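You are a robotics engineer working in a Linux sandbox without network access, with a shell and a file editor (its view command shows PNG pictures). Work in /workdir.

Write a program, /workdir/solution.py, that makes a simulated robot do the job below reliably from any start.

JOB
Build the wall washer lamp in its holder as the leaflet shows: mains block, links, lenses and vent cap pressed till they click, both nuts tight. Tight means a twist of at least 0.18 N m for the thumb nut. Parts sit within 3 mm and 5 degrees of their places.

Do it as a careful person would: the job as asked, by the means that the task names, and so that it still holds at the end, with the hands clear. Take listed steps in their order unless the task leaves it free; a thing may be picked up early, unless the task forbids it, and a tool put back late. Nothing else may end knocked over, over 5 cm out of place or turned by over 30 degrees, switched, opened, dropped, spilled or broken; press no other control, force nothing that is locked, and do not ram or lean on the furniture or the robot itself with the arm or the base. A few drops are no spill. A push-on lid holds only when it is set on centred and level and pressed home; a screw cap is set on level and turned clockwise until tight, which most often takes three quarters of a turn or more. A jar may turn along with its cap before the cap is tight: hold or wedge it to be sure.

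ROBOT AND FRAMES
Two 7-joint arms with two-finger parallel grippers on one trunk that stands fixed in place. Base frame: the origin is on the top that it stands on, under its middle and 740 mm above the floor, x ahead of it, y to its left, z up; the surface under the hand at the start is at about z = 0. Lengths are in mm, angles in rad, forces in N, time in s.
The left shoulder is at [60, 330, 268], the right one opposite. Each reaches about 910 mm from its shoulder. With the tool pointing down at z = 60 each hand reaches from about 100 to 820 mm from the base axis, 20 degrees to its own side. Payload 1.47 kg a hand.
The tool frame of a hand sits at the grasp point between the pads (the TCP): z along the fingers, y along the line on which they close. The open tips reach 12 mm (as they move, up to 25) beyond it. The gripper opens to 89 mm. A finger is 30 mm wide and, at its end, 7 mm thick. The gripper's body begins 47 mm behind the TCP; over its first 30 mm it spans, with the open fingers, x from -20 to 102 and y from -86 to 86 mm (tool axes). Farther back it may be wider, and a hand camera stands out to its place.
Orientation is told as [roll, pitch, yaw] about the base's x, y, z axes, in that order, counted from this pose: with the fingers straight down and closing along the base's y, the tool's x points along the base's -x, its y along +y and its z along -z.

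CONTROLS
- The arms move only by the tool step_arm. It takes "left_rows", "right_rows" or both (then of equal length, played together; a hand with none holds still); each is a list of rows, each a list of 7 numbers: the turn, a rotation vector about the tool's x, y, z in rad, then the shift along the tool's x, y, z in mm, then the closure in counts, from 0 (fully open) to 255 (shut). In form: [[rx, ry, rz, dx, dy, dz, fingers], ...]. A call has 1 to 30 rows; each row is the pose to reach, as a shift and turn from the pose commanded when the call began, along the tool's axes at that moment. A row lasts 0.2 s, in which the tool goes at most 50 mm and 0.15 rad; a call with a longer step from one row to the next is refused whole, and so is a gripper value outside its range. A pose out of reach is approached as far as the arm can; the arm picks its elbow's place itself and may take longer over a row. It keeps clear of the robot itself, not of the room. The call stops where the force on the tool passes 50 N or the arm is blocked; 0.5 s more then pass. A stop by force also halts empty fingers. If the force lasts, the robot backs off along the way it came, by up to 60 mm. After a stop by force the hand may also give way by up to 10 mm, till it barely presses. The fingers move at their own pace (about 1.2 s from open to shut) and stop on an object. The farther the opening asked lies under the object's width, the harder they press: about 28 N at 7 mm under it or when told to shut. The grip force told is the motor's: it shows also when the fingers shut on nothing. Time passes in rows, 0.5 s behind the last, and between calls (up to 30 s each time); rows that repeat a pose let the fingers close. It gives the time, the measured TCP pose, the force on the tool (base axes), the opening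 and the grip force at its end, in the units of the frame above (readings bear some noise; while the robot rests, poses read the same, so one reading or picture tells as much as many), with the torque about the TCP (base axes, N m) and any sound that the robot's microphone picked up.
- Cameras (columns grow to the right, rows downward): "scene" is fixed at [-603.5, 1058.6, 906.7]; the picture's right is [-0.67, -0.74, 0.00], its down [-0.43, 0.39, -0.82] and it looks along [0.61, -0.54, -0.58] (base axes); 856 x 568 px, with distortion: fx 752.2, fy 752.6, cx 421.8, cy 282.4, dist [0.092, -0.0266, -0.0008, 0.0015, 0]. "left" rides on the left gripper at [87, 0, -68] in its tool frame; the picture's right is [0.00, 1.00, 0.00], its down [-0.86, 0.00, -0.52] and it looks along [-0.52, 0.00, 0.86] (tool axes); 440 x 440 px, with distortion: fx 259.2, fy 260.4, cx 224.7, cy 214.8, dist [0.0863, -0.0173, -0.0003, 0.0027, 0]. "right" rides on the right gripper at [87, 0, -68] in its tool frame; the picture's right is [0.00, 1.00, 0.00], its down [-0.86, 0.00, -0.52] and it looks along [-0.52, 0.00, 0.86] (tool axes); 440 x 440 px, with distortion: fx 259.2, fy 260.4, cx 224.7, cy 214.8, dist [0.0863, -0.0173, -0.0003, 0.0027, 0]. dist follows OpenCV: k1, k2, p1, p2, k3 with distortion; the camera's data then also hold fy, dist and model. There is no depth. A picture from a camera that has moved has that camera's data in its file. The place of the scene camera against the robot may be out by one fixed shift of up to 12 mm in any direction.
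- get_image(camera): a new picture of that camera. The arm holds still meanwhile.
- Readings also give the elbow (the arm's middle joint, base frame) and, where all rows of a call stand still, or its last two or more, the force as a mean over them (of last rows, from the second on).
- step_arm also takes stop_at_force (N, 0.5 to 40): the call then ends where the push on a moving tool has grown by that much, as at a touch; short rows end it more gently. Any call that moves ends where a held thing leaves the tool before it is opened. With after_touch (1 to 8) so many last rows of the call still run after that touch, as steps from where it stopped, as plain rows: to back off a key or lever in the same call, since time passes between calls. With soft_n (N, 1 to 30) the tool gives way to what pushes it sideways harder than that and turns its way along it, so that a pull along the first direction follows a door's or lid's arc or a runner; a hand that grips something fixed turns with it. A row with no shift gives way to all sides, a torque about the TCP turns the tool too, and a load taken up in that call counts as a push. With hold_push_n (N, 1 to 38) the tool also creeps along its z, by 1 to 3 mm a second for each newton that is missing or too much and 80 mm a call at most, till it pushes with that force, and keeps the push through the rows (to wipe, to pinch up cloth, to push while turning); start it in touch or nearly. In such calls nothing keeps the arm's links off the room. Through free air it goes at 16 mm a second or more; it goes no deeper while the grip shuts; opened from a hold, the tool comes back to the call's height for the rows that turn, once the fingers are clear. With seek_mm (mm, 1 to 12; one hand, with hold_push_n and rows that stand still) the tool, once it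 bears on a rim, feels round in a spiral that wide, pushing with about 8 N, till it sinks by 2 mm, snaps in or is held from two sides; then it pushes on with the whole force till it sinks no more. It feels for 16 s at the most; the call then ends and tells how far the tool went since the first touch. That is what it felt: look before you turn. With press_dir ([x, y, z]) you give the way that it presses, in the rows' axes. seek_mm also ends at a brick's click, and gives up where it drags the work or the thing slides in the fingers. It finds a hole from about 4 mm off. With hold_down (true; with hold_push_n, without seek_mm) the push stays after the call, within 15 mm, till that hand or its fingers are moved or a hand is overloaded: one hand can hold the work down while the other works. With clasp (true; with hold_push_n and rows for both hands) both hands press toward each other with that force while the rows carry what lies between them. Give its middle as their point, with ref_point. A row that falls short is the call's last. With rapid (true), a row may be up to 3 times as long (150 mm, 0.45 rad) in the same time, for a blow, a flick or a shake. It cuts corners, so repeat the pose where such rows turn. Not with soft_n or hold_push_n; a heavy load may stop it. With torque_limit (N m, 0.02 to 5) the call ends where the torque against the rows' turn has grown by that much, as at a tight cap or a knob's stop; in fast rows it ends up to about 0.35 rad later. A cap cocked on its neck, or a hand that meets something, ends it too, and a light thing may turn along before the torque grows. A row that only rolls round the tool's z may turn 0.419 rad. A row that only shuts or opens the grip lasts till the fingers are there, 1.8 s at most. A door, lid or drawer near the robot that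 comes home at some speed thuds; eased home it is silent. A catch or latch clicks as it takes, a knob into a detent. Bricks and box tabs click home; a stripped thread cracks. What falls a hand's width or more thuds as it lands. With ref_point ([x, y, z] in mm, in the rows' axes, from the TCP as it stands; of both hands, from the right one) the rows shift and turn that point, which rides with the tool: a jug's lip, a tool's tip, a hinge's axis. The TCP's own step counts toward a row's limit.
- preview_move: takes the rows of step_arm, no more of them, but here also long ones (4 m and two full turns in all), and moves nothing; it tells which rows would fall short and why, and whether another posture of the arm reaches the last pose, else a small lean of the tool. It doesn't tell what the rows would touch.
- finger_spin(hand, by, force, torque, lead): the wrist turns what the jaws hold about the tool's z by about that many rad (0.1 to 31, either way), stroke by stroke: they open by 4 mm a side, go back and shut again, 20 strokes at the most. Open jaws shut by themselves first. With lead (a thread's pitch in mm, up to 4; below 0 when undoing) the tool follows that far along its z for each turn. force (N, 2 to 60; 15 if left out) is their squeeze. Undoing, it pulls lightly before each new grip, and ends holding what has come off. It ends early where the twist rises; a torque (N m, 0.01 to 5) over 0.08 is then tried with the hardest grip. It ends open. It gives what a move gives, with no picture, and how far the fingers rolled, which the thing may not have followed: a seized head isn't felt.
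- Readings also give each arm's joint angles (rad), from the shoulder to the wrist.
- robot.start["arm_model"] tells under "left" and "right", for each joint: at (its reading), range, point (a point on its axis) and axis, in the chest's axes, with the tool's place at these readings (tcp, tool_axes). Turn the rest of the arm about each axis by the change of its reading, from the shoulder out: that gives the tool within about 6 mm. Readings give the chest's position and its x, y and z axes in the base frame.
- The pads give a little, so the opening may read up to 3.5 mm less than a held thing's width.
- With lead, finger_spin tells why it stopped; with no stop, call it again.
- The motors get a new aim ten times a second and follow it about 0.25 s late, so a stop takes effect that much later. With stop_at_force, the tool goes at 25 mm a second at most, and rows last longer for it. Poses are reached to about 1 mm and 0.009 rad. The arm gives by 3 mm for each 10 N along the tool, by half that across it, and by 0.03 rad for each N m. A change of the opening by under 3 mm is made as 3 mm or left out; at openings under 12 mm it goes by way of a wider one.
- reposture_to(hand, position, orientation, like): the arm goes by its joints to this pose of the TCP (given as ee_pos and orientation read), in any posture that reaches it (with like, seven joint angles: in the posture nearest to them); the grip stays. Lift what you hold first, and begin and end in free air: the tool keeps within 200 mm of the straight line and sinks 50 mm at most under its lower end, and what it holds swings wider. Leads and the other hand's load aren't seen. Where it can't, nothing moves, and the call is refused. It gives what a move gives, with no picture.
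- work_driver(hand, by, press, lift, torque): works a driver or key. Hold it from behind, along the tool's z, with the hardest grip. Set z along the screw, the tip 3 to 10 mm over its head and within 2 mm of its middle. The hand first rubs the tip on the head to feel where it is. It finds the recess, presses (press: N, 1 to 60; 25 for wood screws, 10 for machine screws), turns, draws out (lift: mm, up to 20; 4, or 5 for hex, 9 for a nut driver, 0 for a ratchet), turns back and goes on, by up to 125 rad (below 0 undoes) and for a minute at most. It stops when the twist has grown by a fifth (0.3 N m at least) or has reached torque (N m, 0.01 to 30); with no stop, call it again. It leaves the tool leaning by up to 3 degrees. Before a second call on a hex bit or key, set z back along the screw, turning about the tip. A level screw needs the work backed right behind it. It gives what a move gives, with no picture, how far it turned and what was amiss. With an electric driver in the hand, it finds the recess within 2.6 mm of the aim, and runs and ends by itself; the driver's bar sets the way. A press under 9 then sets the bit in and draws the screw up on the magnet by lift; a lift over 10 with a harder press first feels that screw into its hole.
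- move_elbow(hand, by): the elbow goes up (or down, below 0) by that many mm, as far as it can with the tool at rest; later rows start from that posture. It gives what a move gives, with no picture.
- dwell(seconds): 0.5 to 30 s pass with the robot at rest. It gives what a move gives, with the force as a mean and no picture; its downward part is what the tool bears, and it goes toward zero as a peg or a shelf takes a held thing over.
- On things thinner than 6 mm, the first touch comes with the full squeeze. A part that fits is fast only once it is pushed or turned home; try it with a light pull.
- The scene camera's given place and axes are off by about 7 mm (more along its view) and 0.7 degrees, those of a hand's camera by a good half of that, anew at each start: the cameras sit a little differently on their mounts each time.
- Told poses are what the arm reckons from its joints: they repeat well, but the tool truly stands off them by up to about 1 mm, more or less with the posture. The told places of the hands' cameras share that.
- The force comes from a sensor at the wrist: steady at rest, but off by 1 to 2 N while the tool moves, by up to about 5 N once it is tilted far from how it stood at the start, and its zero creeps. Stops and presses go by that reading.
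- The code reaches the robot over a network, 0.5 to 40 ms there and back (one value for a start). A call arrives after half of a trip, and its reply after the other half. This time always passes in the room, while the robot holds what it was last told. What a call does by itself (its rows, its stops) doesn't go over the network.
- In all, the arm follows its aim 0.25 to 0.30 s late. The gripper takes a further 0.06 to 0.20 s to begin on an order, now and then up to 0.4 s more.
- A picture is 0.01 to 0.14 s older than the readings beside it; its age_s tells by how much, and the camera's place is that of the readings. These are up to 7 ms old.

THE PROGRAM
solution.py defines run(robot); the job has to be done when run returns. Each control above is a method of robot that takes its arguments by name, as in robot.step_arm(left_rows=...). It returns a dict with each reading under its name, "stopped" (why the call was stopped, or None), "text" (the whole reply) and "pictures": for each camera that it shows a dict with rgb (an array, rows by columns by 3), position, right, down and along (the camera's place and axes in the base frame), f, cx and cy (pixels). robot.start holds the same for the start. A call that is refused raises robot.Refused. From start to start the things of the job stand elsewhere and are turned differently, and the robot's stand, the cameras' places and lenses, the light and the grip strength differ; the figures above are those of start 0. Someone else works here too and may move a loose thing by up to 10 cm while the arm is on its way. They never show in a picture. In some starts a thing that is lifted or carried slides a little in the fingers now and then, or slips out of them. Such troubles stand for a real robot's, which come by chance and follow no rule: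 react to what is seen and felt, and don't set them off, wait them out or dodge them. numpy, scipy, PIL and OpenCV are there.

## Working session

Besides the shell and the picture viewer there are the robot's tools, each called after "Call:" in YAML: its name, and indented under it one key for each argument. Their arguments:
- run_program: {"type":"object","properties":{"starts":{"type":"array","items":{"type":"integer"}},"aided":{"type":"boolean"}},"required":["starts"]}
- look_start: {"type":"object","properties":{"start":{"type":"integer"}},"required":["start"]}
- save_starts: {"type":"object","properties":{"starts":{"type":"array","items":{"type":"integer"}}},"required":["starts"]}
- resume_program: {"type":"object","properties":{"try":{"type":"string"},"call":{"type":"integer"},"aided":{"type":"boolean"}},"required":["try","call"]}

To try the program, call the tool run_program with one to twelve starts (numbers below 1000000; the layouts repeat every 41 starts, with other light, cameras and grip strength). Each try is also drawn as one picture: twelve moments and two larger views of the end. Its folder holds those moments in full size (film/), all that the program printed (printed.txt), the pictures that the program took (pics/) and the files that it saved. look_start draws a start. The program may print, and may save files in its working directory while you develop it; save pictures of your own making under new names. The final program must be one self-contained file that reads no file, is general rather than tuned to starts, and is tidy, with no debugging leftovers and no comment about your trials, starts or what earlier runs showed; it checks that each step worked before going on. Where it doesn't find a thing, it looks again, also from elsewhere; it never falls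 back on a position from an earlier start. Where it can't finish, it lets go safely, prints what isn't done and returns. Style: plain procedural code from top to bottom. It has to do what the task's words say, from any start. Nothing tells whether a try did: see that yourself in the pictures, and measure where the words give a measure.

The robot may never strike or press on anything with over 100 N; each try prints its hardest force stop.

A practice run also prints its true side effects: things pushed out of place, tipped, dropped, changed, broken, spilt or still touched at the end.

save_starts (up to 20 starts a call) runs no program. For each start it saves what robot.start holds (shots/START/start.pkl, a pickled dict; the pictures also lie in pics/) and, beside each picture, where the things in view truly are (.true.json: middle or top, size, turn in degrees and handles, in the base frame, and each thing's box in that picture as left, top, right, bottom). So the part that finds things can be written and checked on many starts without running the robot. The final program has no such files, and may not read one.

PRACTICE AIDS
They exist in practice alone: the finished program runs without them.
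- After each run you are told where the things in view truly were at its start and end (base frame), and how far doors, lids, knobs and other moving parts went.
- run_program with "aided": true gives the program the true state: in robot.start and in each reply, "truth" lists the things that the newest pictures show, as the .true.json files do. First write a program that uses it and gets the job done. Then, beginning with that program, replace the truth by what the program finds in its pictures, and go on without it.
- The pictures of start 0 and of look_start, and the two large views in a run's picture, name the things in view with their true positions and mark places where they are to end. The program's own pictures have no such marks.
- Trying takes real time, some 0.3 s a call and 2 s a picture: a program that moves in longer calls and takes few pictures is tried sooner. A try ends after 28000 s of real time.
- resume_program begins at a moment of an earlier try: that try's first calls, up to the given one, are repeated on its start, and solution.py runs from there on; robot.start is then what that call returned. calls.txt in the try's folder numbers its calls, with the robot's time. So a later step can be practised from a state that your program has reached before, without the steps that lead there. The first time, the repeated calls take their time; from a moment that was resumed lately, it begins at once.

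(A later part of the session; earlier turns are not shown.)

```bash
cd /workdir && cat src/7_pick.py
```

```text
# ---------------------------------------------------------------- planning grasps

def handling(width, tips, rim, entered, offset=0.0, probe=(0, 0)):
    """A part's size between the fingers, the height of the fingertips above its underside, how high above
    its seat it stands when it misses it and at most when it has entered, the grip's place along it, and
    the opening and the depth under its top at which the fingertips rest on it."""
    return Record(width=width, tips=tips, rim=rim, entered=entered, offset=offset, probe=probe)


HANDLING = {"driver": handling(40, 7, 5, 3, offset=-4), "mains block": handling(36, 6, 8, 6),
            **{f"{colour} module": handling(42, 2, 11, 7, probe=(24, 5)) for colour in DOTS},
            "link": handling(16, 4, 9.5, 6.5, offset=4), "reflector": handling(38, 6, 5, 3.2, probe=(22, 0)),
            "lens": handling(38, 5, 4, 2.8), "cover": handling(58, 16, 21, 10, probe=(36, 9.1)),
            "nut": handling(26, 5, 17.6, 12), "vent cap": handling(22, 3, 9, 5)}
WRIST_TURNS = (0, 0.8, -0.8, 1.6, -1.6)


def is_upright(part):
    return lean_of(part.pose) < 0.1


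def lowest(pose, points):
    return place(pose, points)[:, 2].min()


def building_grips(part):
    """The grips with which an upright part can be built in, as (the part's pose or one that looks the same,
    the hand's pose in the part's frame, width)."""
    how, turns = HANDLING[part.kind], SHAPES[part.kind].turns or 16
    grips = [frame(how.offset, 0, how.tips + tip_length(how.width), turn) for turn in (0, PI)]
    return [(part.pose @ frame(heading=2 * PI * k / turns), grip, how.width) for grip in grips for k in range(turns)]


def flank_headings(part):
    """The headings across which the fingers meet the part squarely."""
    x, y, z = part.pose[:3, :3].T
    if SHAPES[part.kind].turns == 0:
        if abs(z[2]) > 0.99:
            return np.arange(16) * PI / 8
        x = y = np.cross(z, [0, 0, 1])
    return {np.arctan2(axis[1], axis[0]) + side for axis in (x, y, z) if abs(axis[2]) < 0.12 for side in (PI / 2, -PI / 2)}


def flank_grips(part, headings, tilts):
    """Grips on the flanks of a part however it rests, with the fingers' corners just clear of what it rests on."""
    grips = []
    for heading in headings:
        turned = frame(*part.pose[:2, 3], 0, heading)
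        points = place(inverse(turned) @ part.pose, SHAPES[part.kind].points)
        right, left = points[:, 1].min(), points[:, 1].max()
        flanks = [points[abs(points[:, 1] - side) < 1.2] for side in (left, right)]
        low, high = np.max([flank.min(0) for flank in flanks], 0), np.min([flank.max(0) for flank in flanks], 0)
        width, tip, span = left - right, tip_length(left - right), high[0] - low[0]
        for tilt, out, on_pad in product(tilts, (0, 0.2 * span, 0.38 * span) if 15 < span < 60 else (0,), (0, 8, -8, 12, -12)):
            middle = (low + high) / 2 + [np.copysign(out, tilt), 0, 0]
            grasp = frame(*middle, tilt=tilt) @ frame(-on_pad, 0, tip - 7)
            grasp = shifted(grasp, z=max(points[:, 2].min() + 1.5 - lowest(grasp, oblong(30, 1, -tip)), 0))
            along, _, up = place(inverse(grasp), middle)
            if width < 70 and abs(along) < 13 and up > -tip - 1:
                grips.append((part.pose, inverse(part.pose) @ turned @ grasp, width))
    return grips


def finger_room(bench, part, grasp, width):
    """The widest of a few openings with which the hand comes into this pose clear of all else, or None."""
    for opening in int(width + 0.5) + np.array([16, 11, 7]):
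        cloud = np.vstack([place(grasp @ frame(z=back), hand_points(opening)) for back in (0, 14, 45, 85)])
        if cloud[:, 2].min() > 0.5 and gap(bench.tall, cloud, 1) > 0 and gap(low_obstacles(bench, part), cloud, 4) > 2.5:
            return opening
    return None


def ease(arm, pose, width, fold=EASY_FOLD):
    """How easily the arm grips something of this width in this pose; negative where it cannot."""
    spare = reach_left(arm, pose, fold, width)
    if spare > 0:
        spare = min(spare, reach_left(arm, at_least(drawn_back(pose), pose[2, 3] + 90), fold, width))
    if spare < 0 or ruled_out(arm, pose, 6):
        return min(spare, -5)
    return min(spare, 70) * (1 - 0.1 * abs(polar(arm, pose)[3]) - 0.5 * lean_of(pose))


def grasp_plans(bench, part, grips, worth, fold=EASY_FOLD):
    """The ways to take the part with these grips, best first: easy to reach, with room for the fingers,
    and with a high worth(arm, grip, width) for what is to follow."""
    plans = []
    for arm, (pose, grip, width) in product(bench.arms, grips):
        at_part = ease(arm, pose @ grip, width, fold)
        onward = worth(arm, grip, width) if at_part > 0 else 0
        if onward > 0:
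            plans.append(Record(arm=arm, part=part, pose=pose, grip=grip, width=width, fold=fold, spare=at_part,
                                ease=np.sqrt(at_part * onward) - 3 * arm.parked))
    tight = []
    for plan in sorted(plans, key=lambda plan: -plan.ease):
        opening = finger_room(bench, part, plan.pose @ plan.grip, plan.width)
        if opening and opening > plan.width + 15:
            yield plan
        elif opening:
            tight.append((round(opening - plan.width), plan))
    yield from (plan for _, plan in sorted(tight, key=lambda entry: -entry[0]))


def building_plans(bench, part, seat):
    return grasp_plans(bench, part, building_grips(part), lambda arm, grip, width: ease(arm, seat @ grip, width, TIGHTEST_FOLD))


def moving_plans(bench, part, skew=0.0):
    """The best few ways to take the part however it rests, with the fingers square to it or askew by an angle."""
    headings = [heading + skew for heading in flank_headings(part)]
    grips = flank_grips(part, headings, (0, 0.13, 0.22, 0.3, 0.4, 0.52, 0.7, -0.26, -0.4, -0.52, -0.7))
    return islice(grasp_plans(bench, part, grips, lambda arm, grip, width: 70 - np.hypot(*grip[:2, 3]), TIGHTEST_FOLD + 14), 10)


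def turning_tilt(part, grip, width):
    """How far to tilt the hand back so that a tipped part comes upright, or from upside down onto its side:
    (how poorly that does, from its miss in angle and the fall that is left; the hand's tilt)."""
    grasp, hand = part.pose @ grip, hand_points(int(width))
    top = place(frame(heading=-heading_of(grasp)), part.pose[:3, 2])
    wanted = np.arctan2(top[0], top[2]) % (2 * PI)
    wanted -= PI / 2 * (wanted > 2)
    options = []
    for tilt in np.radians([-45, -55, -65, -72]):
        fall = lowest(frame(tilt=tilt) @ inverse(grip), SHAPES[part.kind].points) - lowest(frame(tilt=tilt), hand) + 1.5
        options.append((abs(lean_of(grasp) - tilt - wanted) / 0.25 + max(fall, 0) / 9, tilt))
    return min(options)


def turning_plans(bench, part):
    top = part.pose[:3, 2]
    headings = [heading for heading in flank_headings(part) if abs(np.cross(top, frame(heading=heading)[:3, 0])[2]) < 0.15]
    grips = flank_grips(part, headings, (0, 0.2, 0.4, 0.6))
    return grasp_plans(bench, part, grips, lambda arm, grip, width: 70 - 30 * turning_tilt(part, grip, width)[0])


def useful_plans(bench, part, seat):
    return building_plans(bench, part, seat) if is_upright(part) else turning_plans(bench, part)


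def free_places(bench, plan, tilt, turns, near):
    """Hand poses with this tilt and one of these wrist turns in which the planned grip puts the part down
    on free mat, those nearest to the given poses first."""
    arm, form = plan.arm, SHAPES[plan.part.kind]
    in_hand, hand = inverse(plan.grip), hand_points(int(plan.width + 16))
    tilted = frame(tilt=tilt)
    height = max(-lowest(tilted @ in_hand, form.points), 1.5 - lowest(tilted, hand_points(int(plan.width))))
    body = place(in_hand, box_surface(*zip(form.points.min(0), form.points.max(0)), 9))
    obstacles = bench.tall + low_obstacles(bench, plan.part)
    spots = [frame(x, y, height) for x in range(130, 520, 35) for y in range(-630, 631, 35) if on_bench(bench, [x, y, 0], 560)]
    spots.sort(key=lambda spot: sum(distance(spot, pose) for pose in near))
    for spot, turn in product(spots, turns):
        pose = spot @ frame(heading=polar(arm, spot)[0] + turn) @ tilted
        if ease(arm, pose, plan.width) > 12 and gap(obstacles, place(pose, body), 40) > 25 + 14 * (tilt < -0.75) \
                and gap(obstacles, place(pose, hand)) > 12:
            yield pose


def better_places(bench, plan, seat):
    """Hand poses that put the part down, resting as it does now, where it can be built in or turned over."""
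    others = Record(**{**vars(bench), "loose": [other for other in bench.loose if other is not plan.part]})
    for pose in free_places(bench, plan, tilt_of(plan.pose @ plan.grip), WRIST_TURNS, [plan.pose, plan.pose, seat]):
        onward = next(useful_plans(others, Record(kind=plan.part.kind, pose=pose @ inverse(plan.grip)), seat), None)
        if onward and onward.spare > 15 and onward.ease > 18:
            yield pose


# ---------------------------------------------------------------- picking up and putting down

def turned_like(pose, other, turns):
    """The pose that looks like the first one and is turned most nearly like the other."""
    step = inverse(pose) @ other
    angle = np.arctan2(step[1, 0] - step[0, 1], step[0, 0] + step[1, 1])
    return pose @ frame(heading=round(angle * turns / (2 * PI)) * 2 * PI / turns if turns else angle)


def look_closely(plan):
    """Measures the planned part from close by and brings the plan up to date."""
    arm, bench, kind = plan.arm, plan.arm.bench, plan.part.kind
    heading = heading_of(plan.pose @ plan.grip)
    middle = place(plan.pose, [0, 0, SHAPES[kind].height / 2]) + [0, 0, 8]
    view = look_at(arm, place(frame(*middle, heading), [110 * (kind == "cover"), 0, 12 * (kind == "cover")]), heading)
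    if view is None:
        arm.dead_ends.append(plan.pose @ plan.grip)
        raise Failed(f"the {arm.name} hand has no place to look at the {kind} from")
    bench.loose = [part for part in bench.loose if part is not plan.part]
    part = examine(bench, view, kind, plan.pose, None if is_upright(plan.part) else plan.pose)
    if part is None:
        bench.lost = plan.pose
        fetch_unclear(bench, view, kind, plan.pose)
        raise Failed(f"the {kind} is not where it was")
    pose = turned_like(part.pose, plan.pose, SHAPES[kind].turns)
    if turn_between(pose, plan.pose) > 0.3 or reach_left(arm, pose @ plan.grip, plan.fold - 8, plan.width) < 0:
        raise Failed(f"the {kind} lies otherwise than it seemed")
    plan.part, plan.pose = part, pose


def straddle(plan):
    """Brings the open fingers down on both sides of the planned part. Returns the hand's pose on the way back out."""
    arm, bench, kind = plan.arm, plan.arm.bench, plan.part.kind
    look_closely(plan)
    form, grasp = SHAPES[kind], plan.pose @ plan.grip
    opening = finger_room(bench, plan.part, grasp, plan.width)
    if opening is None:
        raise Failed(f"no room for the fingers at the {kind}")
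    set_opening(arm, opening)
    over = place(plan.pose, form.points)[:, 2].max() - lowest(grasp, hand_points(opening)) + 13
    above = grasp @ frame(z=over / grasp[2, 2])
    travel(arm, above, grasp)
    pose, outline, _ = fit_edges(take_view(arm), form, plan.pose, (0, 1))
    note("pregrasp", pose[:2, 3] - plan.pose[:2, 3], outline, opening, over)  #dev
    if outline < 0.3 or distance(pose, plan.pose) > 3.5:
        raise Failed(f"the {kind} has been moved")
    settle(arm, above, 1.0)
    if glide(arm, grasp[:3, 3] - hand_pose(arm)[:3, 3], 5, 2.5) and height_over(arm, grasp) > 2:
        play(arm, arc(arm, hand_pose(arm), above))
        raise Failed(f"a finger came down on something at the {kind}")
    settle(arm, grasp, 0.6, 10)
    return above


def pick(plan):
    """Takes the part from the mat and notes how it sits in the hand."""
    arm, bench, kind = plan.arm, plan.arm.bench, plan.part.kind
    above, opening = straddle(plan), arm.opening
    set_opening(arm, plan.width - 9)
    width = reading(arm, "grip_width")
    if not plan.width - 3 < width < plan.width + 1.5:
        note("width", width, plan.width)  #dev
        set_opening(arm, opening)
        play(arm, arc(arm, hand_pose(arm), above))
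        raise Failed(f"the fingers did not close on the {kind}")
    planned, found = inverse(plan.grip), inverse(hand_pose(arm)) @ plan.pose
    slack = found[:3, 3] - planned[:3, 3]
    arm.held = Record(kind=kind, width=width, in_hand=shifted(planned, slack[0], 0, slack[2]), origin=hand_pose(arm))
    bench.loose = [part for part in bench.loose if part is not plan.part]
    if DEV.truth: take_view(arm)  #dev
    note("gripped", width, reading(arm, "finger_force"), slack, truth_off(hand_pose(arm) @ arm.held.in_hand, kind))  #dev
    rise(arm, 12)


def square_up(plan, skew):
    """Turns a part that lies askew between the fingers by shutting them on it."""
    arm = plan.arm
    above, opening = straddle(plan), arm.opening
    set_opening(arm, 0)
    note("squared", np.degrees(skew), reading(arm, "grip_width"), plan.width)  #dev
    set_opening(arm, opening)
    play(arm, arc(arm, hand_pose(arm), above))
    middle = plan.pose[:3, 3]
    plan.part.pose = frame(*middle, skew) @ frame(*-middle) @ plan.pose


def let_go(arm, held, height):
    """Opens the fingers a little and lifts them off the part."""
    arm.held = None
    set_opening(arm, held.width + 9)
    rise(arm, height)


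def nearest_rest(kind, pose):
    """The resting pose on the mat that a part takes when it is let go in this pose."""
    form = SHAPES[kind]
    middle, options = place(pose, form.points.mean(0)), []
    for rest, k in product(form.rests, range(form.turns or 24)):
        option = rest @ frame(heading=2 * PI * k / (form.turns or 24))
        options.append(frame(*middle[:2]) @ turned_like(frame(), pose @ inverse(option), 0) @ option)
    return min(options, key=lambda option: turn_between(option, pose))


def put_down(arm, places):
    """Sets the held part on the mat with the hand in the first of these poses that proves free,
    or else where it was taken from."""
    held = arm.held
    for goal in chain(islice(places, 6), [held.origin]):
        if go(arm, shifted(goal, z=26), [goal]):
            settle(arm, shifted(goal, z=26), 1.5)
            lower(arm, 26.5, 3, 1.5)
            note("put", hand_pose(arm)[:3, 3] - goal[:3, 3], np.degrees(polar(arm, goal)[3:5]), reading(arm, "joint angles"))  #dev
            if height_over(arm, goal) < 8 or goal is held.origin:
                break
            rise(arm, 26)
    else:
        raise Failed(f"the {arm.name} hand has no place to put the {held.kind} down")
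    part = Record(kind=held.kind, pose=nearest_rest(held.kind, hand_pose(arm) @ held.in_hand), merit=0.6, coarseness=1.0)
    let_go(arm, held, 32)
    arm.bench.loose.append(part)


def move_to_better_place(bench, part, seat):
    """Moves a part that cannot be used from where it lies; or else turns it where it is,
    or moves a neighbour that is in the fingers' way."""
    for plan in moving_plans(bench, part):
        if next(better_places(bench, plan, seat), None) is not None:
            note("relay", part.kind, plan.arm.name, plan.pose[:2, 3], np.degrees(polar(plan.arm, plan.pose @ plan.grip)[3:5]), polar(plan.arm, plan.pose @ plan.grip)[1], plan.width, plan.spare)  #dev
            pick(plan)
            put_down(plan.arm, better_places(bench, plan, seat))
            return
    for skew in (0.4, -0.4, 0.6, -0.6) * (SHAPES[part.kind].turns > 0):
        for plan in moving_plans(bench, part, skew):
            note("relay skew", part.kind, plan.arm.name, plan.pose[:2, 3], np.degrees(polar(plan.arm, plan.pose @ plan.grip)[3:5]), polar(plan.arm, plan.pose @ plan.grip)[1], plan.width, plan.spare)  #dev
            square_up(plan, skew)
            return
    neighbours = [other for other in bench.loose if other.kind != "cover" and 0 < distance(other.pose, part.pose) < 85]
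    neighbours.sort(key=lambda other: distance(other.pose, part.pose))
    plan = next((plan for other in neighbours for plan in moving_plans(bench, other)), None)
    if plan is None:
        bench.loose, bench.lost = [other for other in bench.loose if other is not part], part.pose
        raise Failed(f"the {part.kind} is out of reach")
    note("relay neighbour", plan.part.kind, plan.pose[:2, 3])  #dev
    pick(plan)
    places = free_places(bench, plan, tilt_of(plan.pose @ plan.grip), WRIST_TURNS, [plan.pose])
    put_down(plan.arm, (pose for pose in places if distance(pose, part.pose) > 130))


def turn_over(bench, plan):
    """Picks a tipped part up, tilts the hand far back and puts the part down on its next face."""
    cost, tilt = turning_tilt(plan.part, plan.grip, plan.width)
    note("turn", plan.part.kind, plan.arm.name, np.degrees([lean_of(plan.pose), lean_of(plan.pose @ plan.grip), tilt]), cost, plan.width)  #dev
    pick(plan)
    put_down(plan.arm, free_places(bench, plan, tilt, (1.2, -1.2), [plan.pose]))
    straighten(plan.arm, polar(plan.arm, hand_pose(plan.arm))[0])


def put_aside(arm):
    """Sets the held part on free mat, near where it was taken from."""
    held = arm.held
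    plan = Record(arm=arm, part=Record(kind=held.kind), grip=inverse(held.in_hand), width=held.width)
    put_down(arm, free_places(arm.bench, plan, tilt_of(held.origin), WRIST_TURNS, [held.origin]))


# ---------------------------------------------------------------- getting lost parts back

def stray_plans(bench, kind, patch):
    """Ways to pinch whatever lies at the patch with the fingertips above the known things, the lowest and narrowest first."""
    solids, plans = lamp_surface(bench) + low_obstacles(Record(lamp=None, built=[], loose=bench.loose)), []
    for k, along in product(range(24), (0, 11, -11)):
        turned = frame(*patch.mean(0)[:2], 0, heading_of(bench.lamp) + k * PI / 12)
        points = place(inverse(turned), patch)
        between = points[abs(points[:, 0] - along) < 15, 1]
        if len(between) < len(patch) / 3 or np.ptp(between) > 76:
            continue
        width, middle = np.ptp(between), (between.min() + between.max()) / 2
        opening = int(min(width + 22, 86))
        sweep = box_surface((-15, 15), (-opening / 2, opening / 2), (0, 0.1), 4) + [along, middle, 0]
        for tips in np.arange(2, patch[0, 2] + 12, 2):
            grasp = turned @ frame(along, middle, tips + tip_length(width - 4))
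            if gap(solids, place(shifted(turned, z=tips), sweep), 3) > 1.5 \
                    and gap(solids + bench.tall, place(grasp, hand_points(opening)), 3) > 1.5:
                plans += [(tips + 0.5 * width + 0.4 * abs(along) + 3 * arm.parked,
                           Record(arm=arm, part=Record(kind=kind), grasp=grasp, width=width, opening=opening))
                          for arm in bench.arms if ease(arm, grasp, width, TIGHTEST_FOLD) > 0]
                break
    return [plan for _, plan in sorted(plans, key=lambda entry: entry[0])]


def fetch_stray(bench, kind, patch, higher=0):
    """Pinches what lies at the patch, unless it is fixed there, and sets it on free mat. Returns whether it did."""
    plans = stray_plans(bench, kind, patch)
    note("stray", kind, place(inverse(bench.lamp), patch.mean(0)), len(patch), len(plans), truth_near(frame(*patch.mean(0)), kind))  #dev
    plan = next((plan for plan in plans[:4] if reaches(plan.arm, shifted(plan.grasp, z=60), plan.grasp)), None)
    if plan is None:
        return False
    arm, grasp = plan.arm, shifted(plan.grasp, z=higher)
    set_opening(arm, plan.opening)
    if lower(arm, height_over(arm, grasp), 4, 2.5):
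        rise(arm, 2.5)
    set_opening(arm, 0)
    width = reading(arm, "grip_width")
    note("pinch", place(inverse(bench.lamp), hand_pose(arm)[:3, 3]), np.degrees(wrap(heading_of(grasp) - heading_of(bench.lamp))), height_over(arm, grasp), plan.width, width)  #dev
    if width < 7 or lower(arm, -7, 4, 0.5):
        set_opening(arm, plan.opening)
        rise(arm, 45)
        return False
    rise(arm, 35, 5)
    plan.width, plan.grip = reading(arm, "grip_width"), frame(z=tip_length(width) + 25)
    arm.held = held = Record(kind=kind, width=plan.width, in_hand=inverse(plan.grip), origin=shifted(grasp, z=2))
    for goal in islice(free_places(bench, plan, 0, WRIST_TURNS, [grasp]), 6):
        if go(arm, shifted(goal, z=10), [shifted(goal, z=-24)]):
            lower(arm, 34, 3, 1.6)
            let_go(arm, held, 45)
            bench.lost = frame(*goal[:2, 3])
            view = look_at(arm, bench.lost[:3, 3] + [0, 0, 12], heading_of(goal))
            if view is not None:
                examine(bench, view, kind, bench.lost)
            return True
    return False


def fetch_unclear(bench, view, kind, spot):
    """Takes a fallen part that shows near the spot but cannot be made out, as it leans on another, to free mat."""
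    patches = suspects(bench, view, kind) if kind in bench.fallen - {"cover"} else []
    for patch in patches:
        if distance(frame(*patch.mean(0)), spot) < 30:
            fetch_stray(bench, kind, patch)
            return


def clear_lamp(bench, kind):
    """Takes a part that has fallen on or against the lamp to the mat."""
    for higher in (0, 5, 0, 10, -2):
        patch = stray_on_lamp(bench)
        if patch is None or fetch_stray(bench, kind, patch, higher):
            return


def inspect(bench, kind, spot):
    """Looks from close by whether a part of this kind lies at the spot."""
    for arm in sorted(bench.arms, key=lambda arm: abs(polar(arm, spot)[1] - 400) + 150 * arm.parked):
        view = look_at(arm, spot[:3, 3] + [0, 0, 20], polar(arm, spot)[0])
        if view is not None:
            if examine(bench, view, kind, spot) is None:
                fetch_unclear(bench, view, kind, spot)
            return


def search(bench, kind, wanted, around, tries=None):
    """Looks again from above, nearest to a place first, till so many parts of this kind are known."""
    bench.searches += 1
    shift = 12 * (bench.searches % 3 - 1)
    places = [(arm, bearing + shift, radius, height) for radius, height in ((290, 330), (470, 400))
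              for arm in bench.arms for bearing in range(-90, 110, 30)]
    places.sort(key=lambda at: distance(around, from_polar(at[0], at[0].side * np.radians(at[1]), at[2], 0)))
    inspected = []
    for arm, bearing, radius, height in places[:tries]:
        if len(of_kind(bench, kind)) >= wanted:
            return
        arm.opening = WIDE_OPEN
        for view in overhead_views(arm, [bearing], radius, height):
            take_in(bench, view)
            patches = suspects(bench, view, kind) if kind in bench.fallen - {"cover"} else []
            spots = sorted((frame(*patch.mean(0)[:2]) for patch in patches), key=lambda spot: distance(around, spot))
            note("search", kind, len(of_kind(bench, kind)), wanted, [spot[:2, 3] for spot in spots])  #dev
            for spot in spots[:3]:
                if len(of_kind(bench, kind)) < wanted and all(distance(spot, other) > 15 for other in inspected):
                    inspected.append(spot)
                    inspect(bench, kind, spot)
```

```bash
cd /workdir && cat src/8_build.py; cat dev.py
```

```text
# ---------------------------------------------------------------- building

def step(kind, x, z, gauge, gauge_x, gauge_z, fastening=None):
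    """A part, its seat along the lamp, the feature by which the seat is measured, and how it is made fast."""
    return Record(kind=kind, seat=frame(x, 0, z), gauge=gauge, gauge_at=frame(gauge_x, 0, gauge_z), fastening=fastening)


TIGHTENING, PITCH = 0.27, 1.25
STEPS = [
    step("driver", -123, PLATE, "post", -93, PLATE),
    step("mains block", -167, PLATE, "pins", -167, PLATE, "press"),
    *(step(f"{colour} module", x, PLATE, "dot", x, PLATE) for colour, x in DOTS.items()),
    *(step("link", x - 31, 33, "post", x - 31, PLATE, "press") for x in DOTS.values()),
    *(step("reflector", x, 33, f"{colour} module", x, PLATE) for colour, x in DOTS.items()),
    *(step("lens", x, 49, "reflector", x, 33, "press") for x in DOTS.values()),
    step("cover", LAMP_MIDDLE, PLATE, "stud", STUDS[0], STUD_TOP),
    *(step("nut", x, 65.4, "stud", x, STUD_TOP, "screw") for x in STUDS),
    step("vent cap", -133, 65.4, "spigot", -133, 74.5, "press"),
]


def gauge(arm, feature, at, heading):
    """Measures a feature of the lamp, given in the lamp's frame. Returns its pose."""
    form, guess = SHAPES[feature], arm.lamp @ at
    view = look_at(arm, place(guess, [0, 0, form.height]), heading)
    if view is None:
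        return guess
    merit, pose = measure(view, form, guess)
    note("gauge", feature, merit, place(inverse(guess), pose[:3, 3]), truth_near(guess, "finned"))  #dev
    return pose if merit > 0.4 and distance(pose, guess) < 4 else guess


def find_seat(arm, step, heading):
    seat = gauge(arm, step.gauge, step.gauge_at, heading) @ inverse(step.gauge_at) @ step.seat
    if step.kind == "cover":
        first = place(seat, [STUDS[0] - LAMP_MIDDLE, 0, 0])
        second = gauge(arm, step.gauge, frame(STUDS[1], 0, STUD_TOP), heading)[:3, 3]
        seat = frame(*(first + second)[:2] / 2, PLATE, np.arctan2(*(second - first)[1::-1]))
    return seat


def clicked(bench):
    return bench.heard.rfind("snap") > bench.heard.rfind("pop")


def come_near(arm, goal, rim):
    """Lowers the held part till it is just above the rim of its seat."""
    if lower(arm, height_over(arm, goal) - rim - 2, 4, 2):
        rise(arm, 2)


def touch_down(arm, goal, force):
    """Lowers the held part till it bears with this force. Returns the hand's height over the goal."""
    if not lower(arm, height_over(arm, goal) + 2 + force / 2, force):
        lower(arm, 9, force)
    return height_over(arm, goal)


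def feel_into_seat(arm, goal, attempts):
    """Lowers the held part at places round the goal till it sinks into its seat. Returns whether it did."""
    kind = arm.held.kind
    how, jams = HANDLING[kind], 0
    come_near(arm, goal, how.rim)
    height = height_over(arm, goal) - 2
    for attempt in range(attempts):
        spread, angle = 0.45 * np.sqrt(attempt), 2.4 * attempt
        settle(arm, shifted(goal, spread * np.cos(angle), spread * np.sin(angle), height + 1.5), 0.35, SHAPES[kind].radius)
        for force, deep in ((4, 2.6), (10, how.entered)):
            height = touch_down(arm, goal, force)
            note("poke", attempt, force, place(inverse(goal), hand_pose(arm)[:3, 3]), np.degrees(wrap(heading_of(hand_pose(arm)) - heading_of(goal))), arm.bench.heard)  #dev
            if height < deep or clicked(arm.bench):
                return True
            if height > how.rim - 0.8:
                break
        rise(arm, 2)
        jams += height < how.rim - 3
        if jams == 4:
            break
    rise(arm, how.rim + 4, 3)
    return False


def feel_slide(arm, goal):
    """Sets the held part on the rim beside its seat. Returns how far it has slid down in the fingers."""
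    rim = HANDLING[arm.held.kind].rim
    settle(arm, at_least(goal @ frame(0, 4.5), hand_pose(arm)[2, 3]), 0.8)
    come_near(arm, goal, rim)
    slide = touch_down(arm, goal, 4) - rim
    note("slide", arm.held.kind, slide)  #dev
    rise(arm, 4)
    return slide


def set_in_seat(arm, goal):
    """Sets the held part in its seat, allowing for a slide in the fingers."""
    held = arm.held
    if DEV.always_slide: feel_slide(arm, goal)  #dev
    if feel_into_seat(arm, goal, 1):
        return
    slide, attempts = feel_slide(arm, goal), 24
    if abs(slide) > 2:
        goal, held.in_hand, attempts = shifted(goal, z=slide), shifted(held.in_hand, z=-slide), 6
    if not feel_into_seat(arm, goal, attempts):
        rise(arm, 8)
        raise Failed(f"the {held.kind} does not go into its seat")


def press(arm, forces):
    """Presses down with each force in turn till there is a click."""
    for force in forces:
        if not clicked(arm.bench):
            lower(arm, 0.65 * force + 3, force, 1.0)
            note("press", force, hand_pose(arm)[:3, 3], arm.bench.heard)  #dev


def feel_top(arm, part):
    """Rests the fingertips on a part that has just been let go. Returns how far it stands above its seat."""
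    opening, depth = HANDLING[part.kind].probe
    top = place(part.pose, [0, 0, SHAPES[part.kind].height - depth + tip_length(opening)])
    goal = frame(*top, heading_of(hand_pose(arm)))
    set_opening(arm, opening)
    if not lower(arm, height_over(arm, goal) - 7, 4, 2.5):
        lower(arm, height_over(arm, goal) + 6, 4)
    note("top", part.kind, place(inverse(goal), hand_pose(arm)[:3, 3]))  #dev
    return height_over(arm, goal)


def screw_tight(arm, goal):
    """Spins the nut down its stud. Returns whether it then holds the tightening twist without turning."""
    bench, arm.held = arm.bench, None
    for _ in range(7):
        bench.reply = bench.robot.finger_spin(hand=arm.name, by=31, force=20, torque=TIGHTENING, lead=PITCH)
        note("spin", height_over(arm, goal), bench.reply["stopped"], bench.reply["text"].split("fingers rolled")[-1].split())  #dev
        stopped, arm.opening = bench.reply["stopped"], reading(arm, "grip_width")
        if height_over(arm, goal) < 1:
            rise(arm, 2 - height_over(arm, goal))
        if stopped:
            set_opening(arm, 0)
            pose = hand_pose(arm)
            stopped = play(arm, [pose @ frame(heading=-0.008 * k) for k in range(1, 23)], torque_limit=TIGHTENING)
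            note("twist", stopped, turn_between(pose, hand_pose(arm)), reading(arm, "grip_width"), reading(arm, "finger_force"))  #dev
            if stopped and "torque" in stopped:
                return True
    return False


def take_back(arm, held, grasp, fastening):
    """Grips a part that does not seem to sit right and lifts it off, unless it is a push fit
    that withstands a light pull. Returns whether the part came off."""
    bench = arm.bench
    set_opening(arm, held.width + 12)
    settle(arm, at_least(grasp, hand_pose(arm)[2, 3]), 0.6)
    lower(arm, height_over(arm, grasp), 5, 2.5)
    for _ in range(4 * (fastening == "screw")):
        bench.reply = bench.robot.finger_spin(hand=arm.name, by=-31, force=20, torque=3 * TIGHTENING, lead=-PITCH)
        note("undo", height_over(arm, grasp), bench.reply["stopped"], bench.reply["text"].split("fingers rolled")[-1].split(), reading(arm, "grip_width"))  #dev
        if bench.reply["stopped"]:
            break
    set_opening(arm, held.width - 9)
    arm.held = held
    if lower(arm, -6, 4, 0.5) and fastening == "press":
        let_go(arm, held, 40)
        return False
    rise(arm, HANDLING[held.kind].rim + 10, 3)
    return True


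def build_in(plan, step):
    """Picks the part, sets it in its seat, makes it fast and checks by click, twist and height that it is home."""
    arm, bench, form = plan.arm, plan.arm.bench, SHAPES[step.kind]
    if abs(reading(arm, "joint angles")[2]) > 0.9:
        straighten(arm, polar(arm, arm.lamp)[0])
    part = Record(kind=step.kind, pose=find_seat(arm, step, heading_of(arm.lamp @ plan.grip)))
    pick(plan)
    held, goal = arm.held, part.pose @ inverse(arm.held.in_hand)
    hover = shifted(goal, z=72 if step.kind == "cover" else max(32, HANDLING[step.kind].rim + 12))
    travel(arm, hover, goal)
    settle(arm, hover, 0.8, form.radius)
    if DEV.truth: take_view(arm)  #dev
    note("hover", 0, [0, 0, 0], 0, truth_off(hand_pose(arm) @ arm.held.in_hand, step.kind))  #dev
    bench.heard = ""
    set_in_seat(arm, goal)
    if step.fastening == "press":
        press(arm, (12, 20))
    tight = step.fastening != "screw" or screw_tight(arm, goal)
    grasp = hand_pose(arm)
    let_go(arm, held, form.height + 12)
    home = clicked(bench)
    if not home:
        high = feel_top(arm, part)
        if step.fastening == "press" and high < 3.5:
            press(arm, (24, 32, 40, 40))
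        home = clicked(bench) if step.fastening == "press" else tight and abs(high) < 2.6
        rise(arm, 18)
    if not home and take_back(arm, held, grasp, step.fastening):
        bench.fallen.add(step.kind)
        raise Failed(f"the {step.kind} did not go home")
    bench.built.append(part)
    if DEV.truth: take_view(arm)  #dev
    note("check", step.kind, home, truth_off(part.pose, step.kind))  #dev


def parts_for(bench, step):
    """The loose parts that can serve for a step, which are searched for where some are missing."""
    wanted = sum(later.kind == step.kind for later in STEPS[len(bench.built):])
    around = bench.lamp @ step.seat
    if bench.lost is not None and len(of_kind(bench, step.kind)) < wanted:
        if step.kind in bench.fallen:
            clear_lamp(bench, step.kind)
        around = bench.lost
        search(bench, step.kind, wanted, around, 4)
    bench.lost = None
    for _ in range(2):
        if not of_kind(bench, step.kind):
            bench.fallen.add(step.kind)
            search(bench, step.kind, 1, around)
    return sorted(of_kind(bench, step.kind), key=lambda part: -part.merit)[:wanted]


def do_step(bench, step):
    """Builds in the step's part, after moving it or turning it over if need be, and starts anew after
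    a mishap. Returns the arm that did it."""
    seat, trouble = bench.lamp @ step.seat, f"the {step.kind} does not come to lie within reach"
    for _ in range(24):
        try:
            for arm in bench.arms:
                if arm.held:
                    put_aside(arm)
            parts = parts_for(bench, step)
            if not parts:
                trouble = f"no {step.kind} is to be seen"
                break
            plan = next((plan for part in parts for plan in useful_plans(bench, part, seat)), None)
            if plan is None:
                move_to_better_place(bench, parts[0], seat)
            elif not is_upright(plan.part):
                turn_over(bench, plan)
            else:
                note("== plan", step.kind, plan.arm.name, plan.pose[:2, 3], round(plan.ease))  #dev
                build_in(plan, step)
                return plan.arm
        except (Failed, bench.robot.Refused) as mishap:
            trouble = str(mishap)
            note("TROUBLE", trouble)  #dev
    raise Failed(trouble)


def withdraw(bench):
    """Puts down what is still held and takes the hands well clear of the bench."""
    for arm in sorted(bench.arms, key=lambda arm: arm.parked):
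        try:
            if arm.held:
                put_aside(arm)
            park(arm)
        except (Failed, bench.robot.Refused) as mishap:
            print(f"The {arm.name} hand could not withdraw: {mishap}.")


def run(robot):
    bench = Record(robot=robot, reply=robot.start, heard="", lamp=None, loose=[], built=[], lost=None, searches=0,
                   fallen=set(), overview=None)
    bench.arms = [make_arm(bench, "left", 1), make_arm(bench, "right", -1)]
    bench.tall = robot_blocks(bench.arms)
    try:
        if not dev_resume(bench):  #dev
            survey(bench)
        for step in STEPS[len(bench.built):]:
            dev_checkpoint(bench)  #dev
            remember_lamp(do_step(bench, step))
        print("The lamp is built.")
    except (Failed, robot.Refused) as trouble:
        print(f"Stopped: {trouble}. Not built in: {', '.join(step.kind for step in STEPS[len(bench.built):])}.")
        note("TROUBLE FINAL", trouble)  #dev
    withdraw(bench)


# ---- dev hooks
import os, pickle, time, traceback, glob
np.set_printoptions(precision=2, suppress=True, linewidth=250)
DEV = Record(always_slide=False, calls=0, truth=[], t=0.0, t0=time.time())
def fmt(a):
    if isinstance(a, (float, np.floating)): return "%.2f" % a
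    if isinstance(a, (list, tuple)): return "(" + " ".join(fmt(x) for x in a) + ")"
    return str(a)
def note(*a):
    with open("log.txt", "a") as f: print("%d %.0f" % (DEV.calls, DEV.t), *map(fmt, a), file=f)
def truth_near(pose, name=""):
    key = name.split()[-1] if name else ""
    key = {"block": "mains"}.get(key, key)
    T = [t for t in DEV.truth if key in t["name"]]
    if not T: return ""
    t = min(T, key=lambda t: np.hypot(*(np.array(t["centre"][:2]) - pose[:2, 3])))
    return "| T %s %s yaw %s tilt %s z %s" % (t["name"], t["centre"][:2], t["yaw"], t["tilt"], t["foot_top_z"])
def truth_off(pose, kind):
    key = {"block": "mains"}.get(kind.split()[-1], kind.split()[-1])
    T = [t for t in DEV.truth if key in t["name"]]
    if not T: return ""
    c = place(pose, [-4.5 * (kind == "cover"), 0, SHAPES[kind].height / 2])
    t = min(T, key=lambda t: np.linalg.norm(np.array(t["centre"]) - c))
    d = (np.array(t["centre"]) - c) @ pose[:3, :3]
    if np.linalg.norm(d) > 22: return "| no truth"
    turn = np.degrees(wrap(2 * (np.radians(t["yaw"]) - heading_of(pose))) / 2) if SHAPES[kind].turns else 0
    lean = np.degrees(lean_of(pose))
    return "| off %s turn %.0f tilt %s%s" % (d.round(1), turn if lean < 5 else 0, t["tilt"], " SLIP" if np.linalg.norm(d) > 3.2 or abs(t["tilt"] - lean) > 2.5 else "")
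class Spy:
    def __init__(s, r): s.r = r; s.start = r.start; s.Refused = r.Refused
    def __getattr__(s, n):
        f = getattr(s.r, n)
        def g(**k):
            DEV.calls += 1
            r = f(**k)
            DEV.t = r.get("t", DEV.t)
            if n == "get_image":
                DEV.truth = r.get("truth", [])
                if DEV.truth:
                    with open("truth.txt", "a") as o: print(repr((DEV.calls, DEV.truth)), file=o)
            h = [l for l in r["text"].splitlines() if l.startswith("heard") and "snap" not in l]
            if h or (r.get("stopped") and "as much as was asked" not in r["stopped"]): note("!!", n, h, r.get("stopped"))
            return r
        return g
def dev_checkpoint(bench):
    keep = {k: v for k, v in vars(bench).items() if k not in ("robot", "reply", "arms", "overview")}
    keep["arms_"] = [{k: v for k, v in vars(a).items() if k != "bench"} for a in bench.arms]
    pickle.dump((DEV.calls, keep), open("state_%02d.pkl" % len(bench.built), "wb"))
    note("checkpoint", len(bench.built), "real", round(time.time() - DEV.t0))
def dev_resume(bench):
    if not RESUME: return False
    DEV.calls, keep = pickle.load(open(RESUME, "rb"))
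    note("resumed")
    for a, d in zip(bench.arms, keep.pop("arms_")): vars(a).update(d)
    vars(bench).update(keep)
    if len(bench.tall) < 9 or bench.tall[0].half[2] > 100: bench.tall = robot_blocks(bench.arms) + bench.tall[5:]
    remember_lamp(min(bench.arms, key=lambda arm: arm.parked))
    return True
_run = run
def run(robot):
    spy = Spy(robot)
    if "arm_model" not in spy.start: spy.start = dict(spy.start, arm_model={s: {"point": [[60, y, 0]]} for s, y in (("left", 330), ("right", -330))})
    try: _run(spy)
    except Exception:
        note(traceback.format_exc()); print(traceback.format_exc()[-600:])
    note("end real", round(time.time() - DEV.t0))
```

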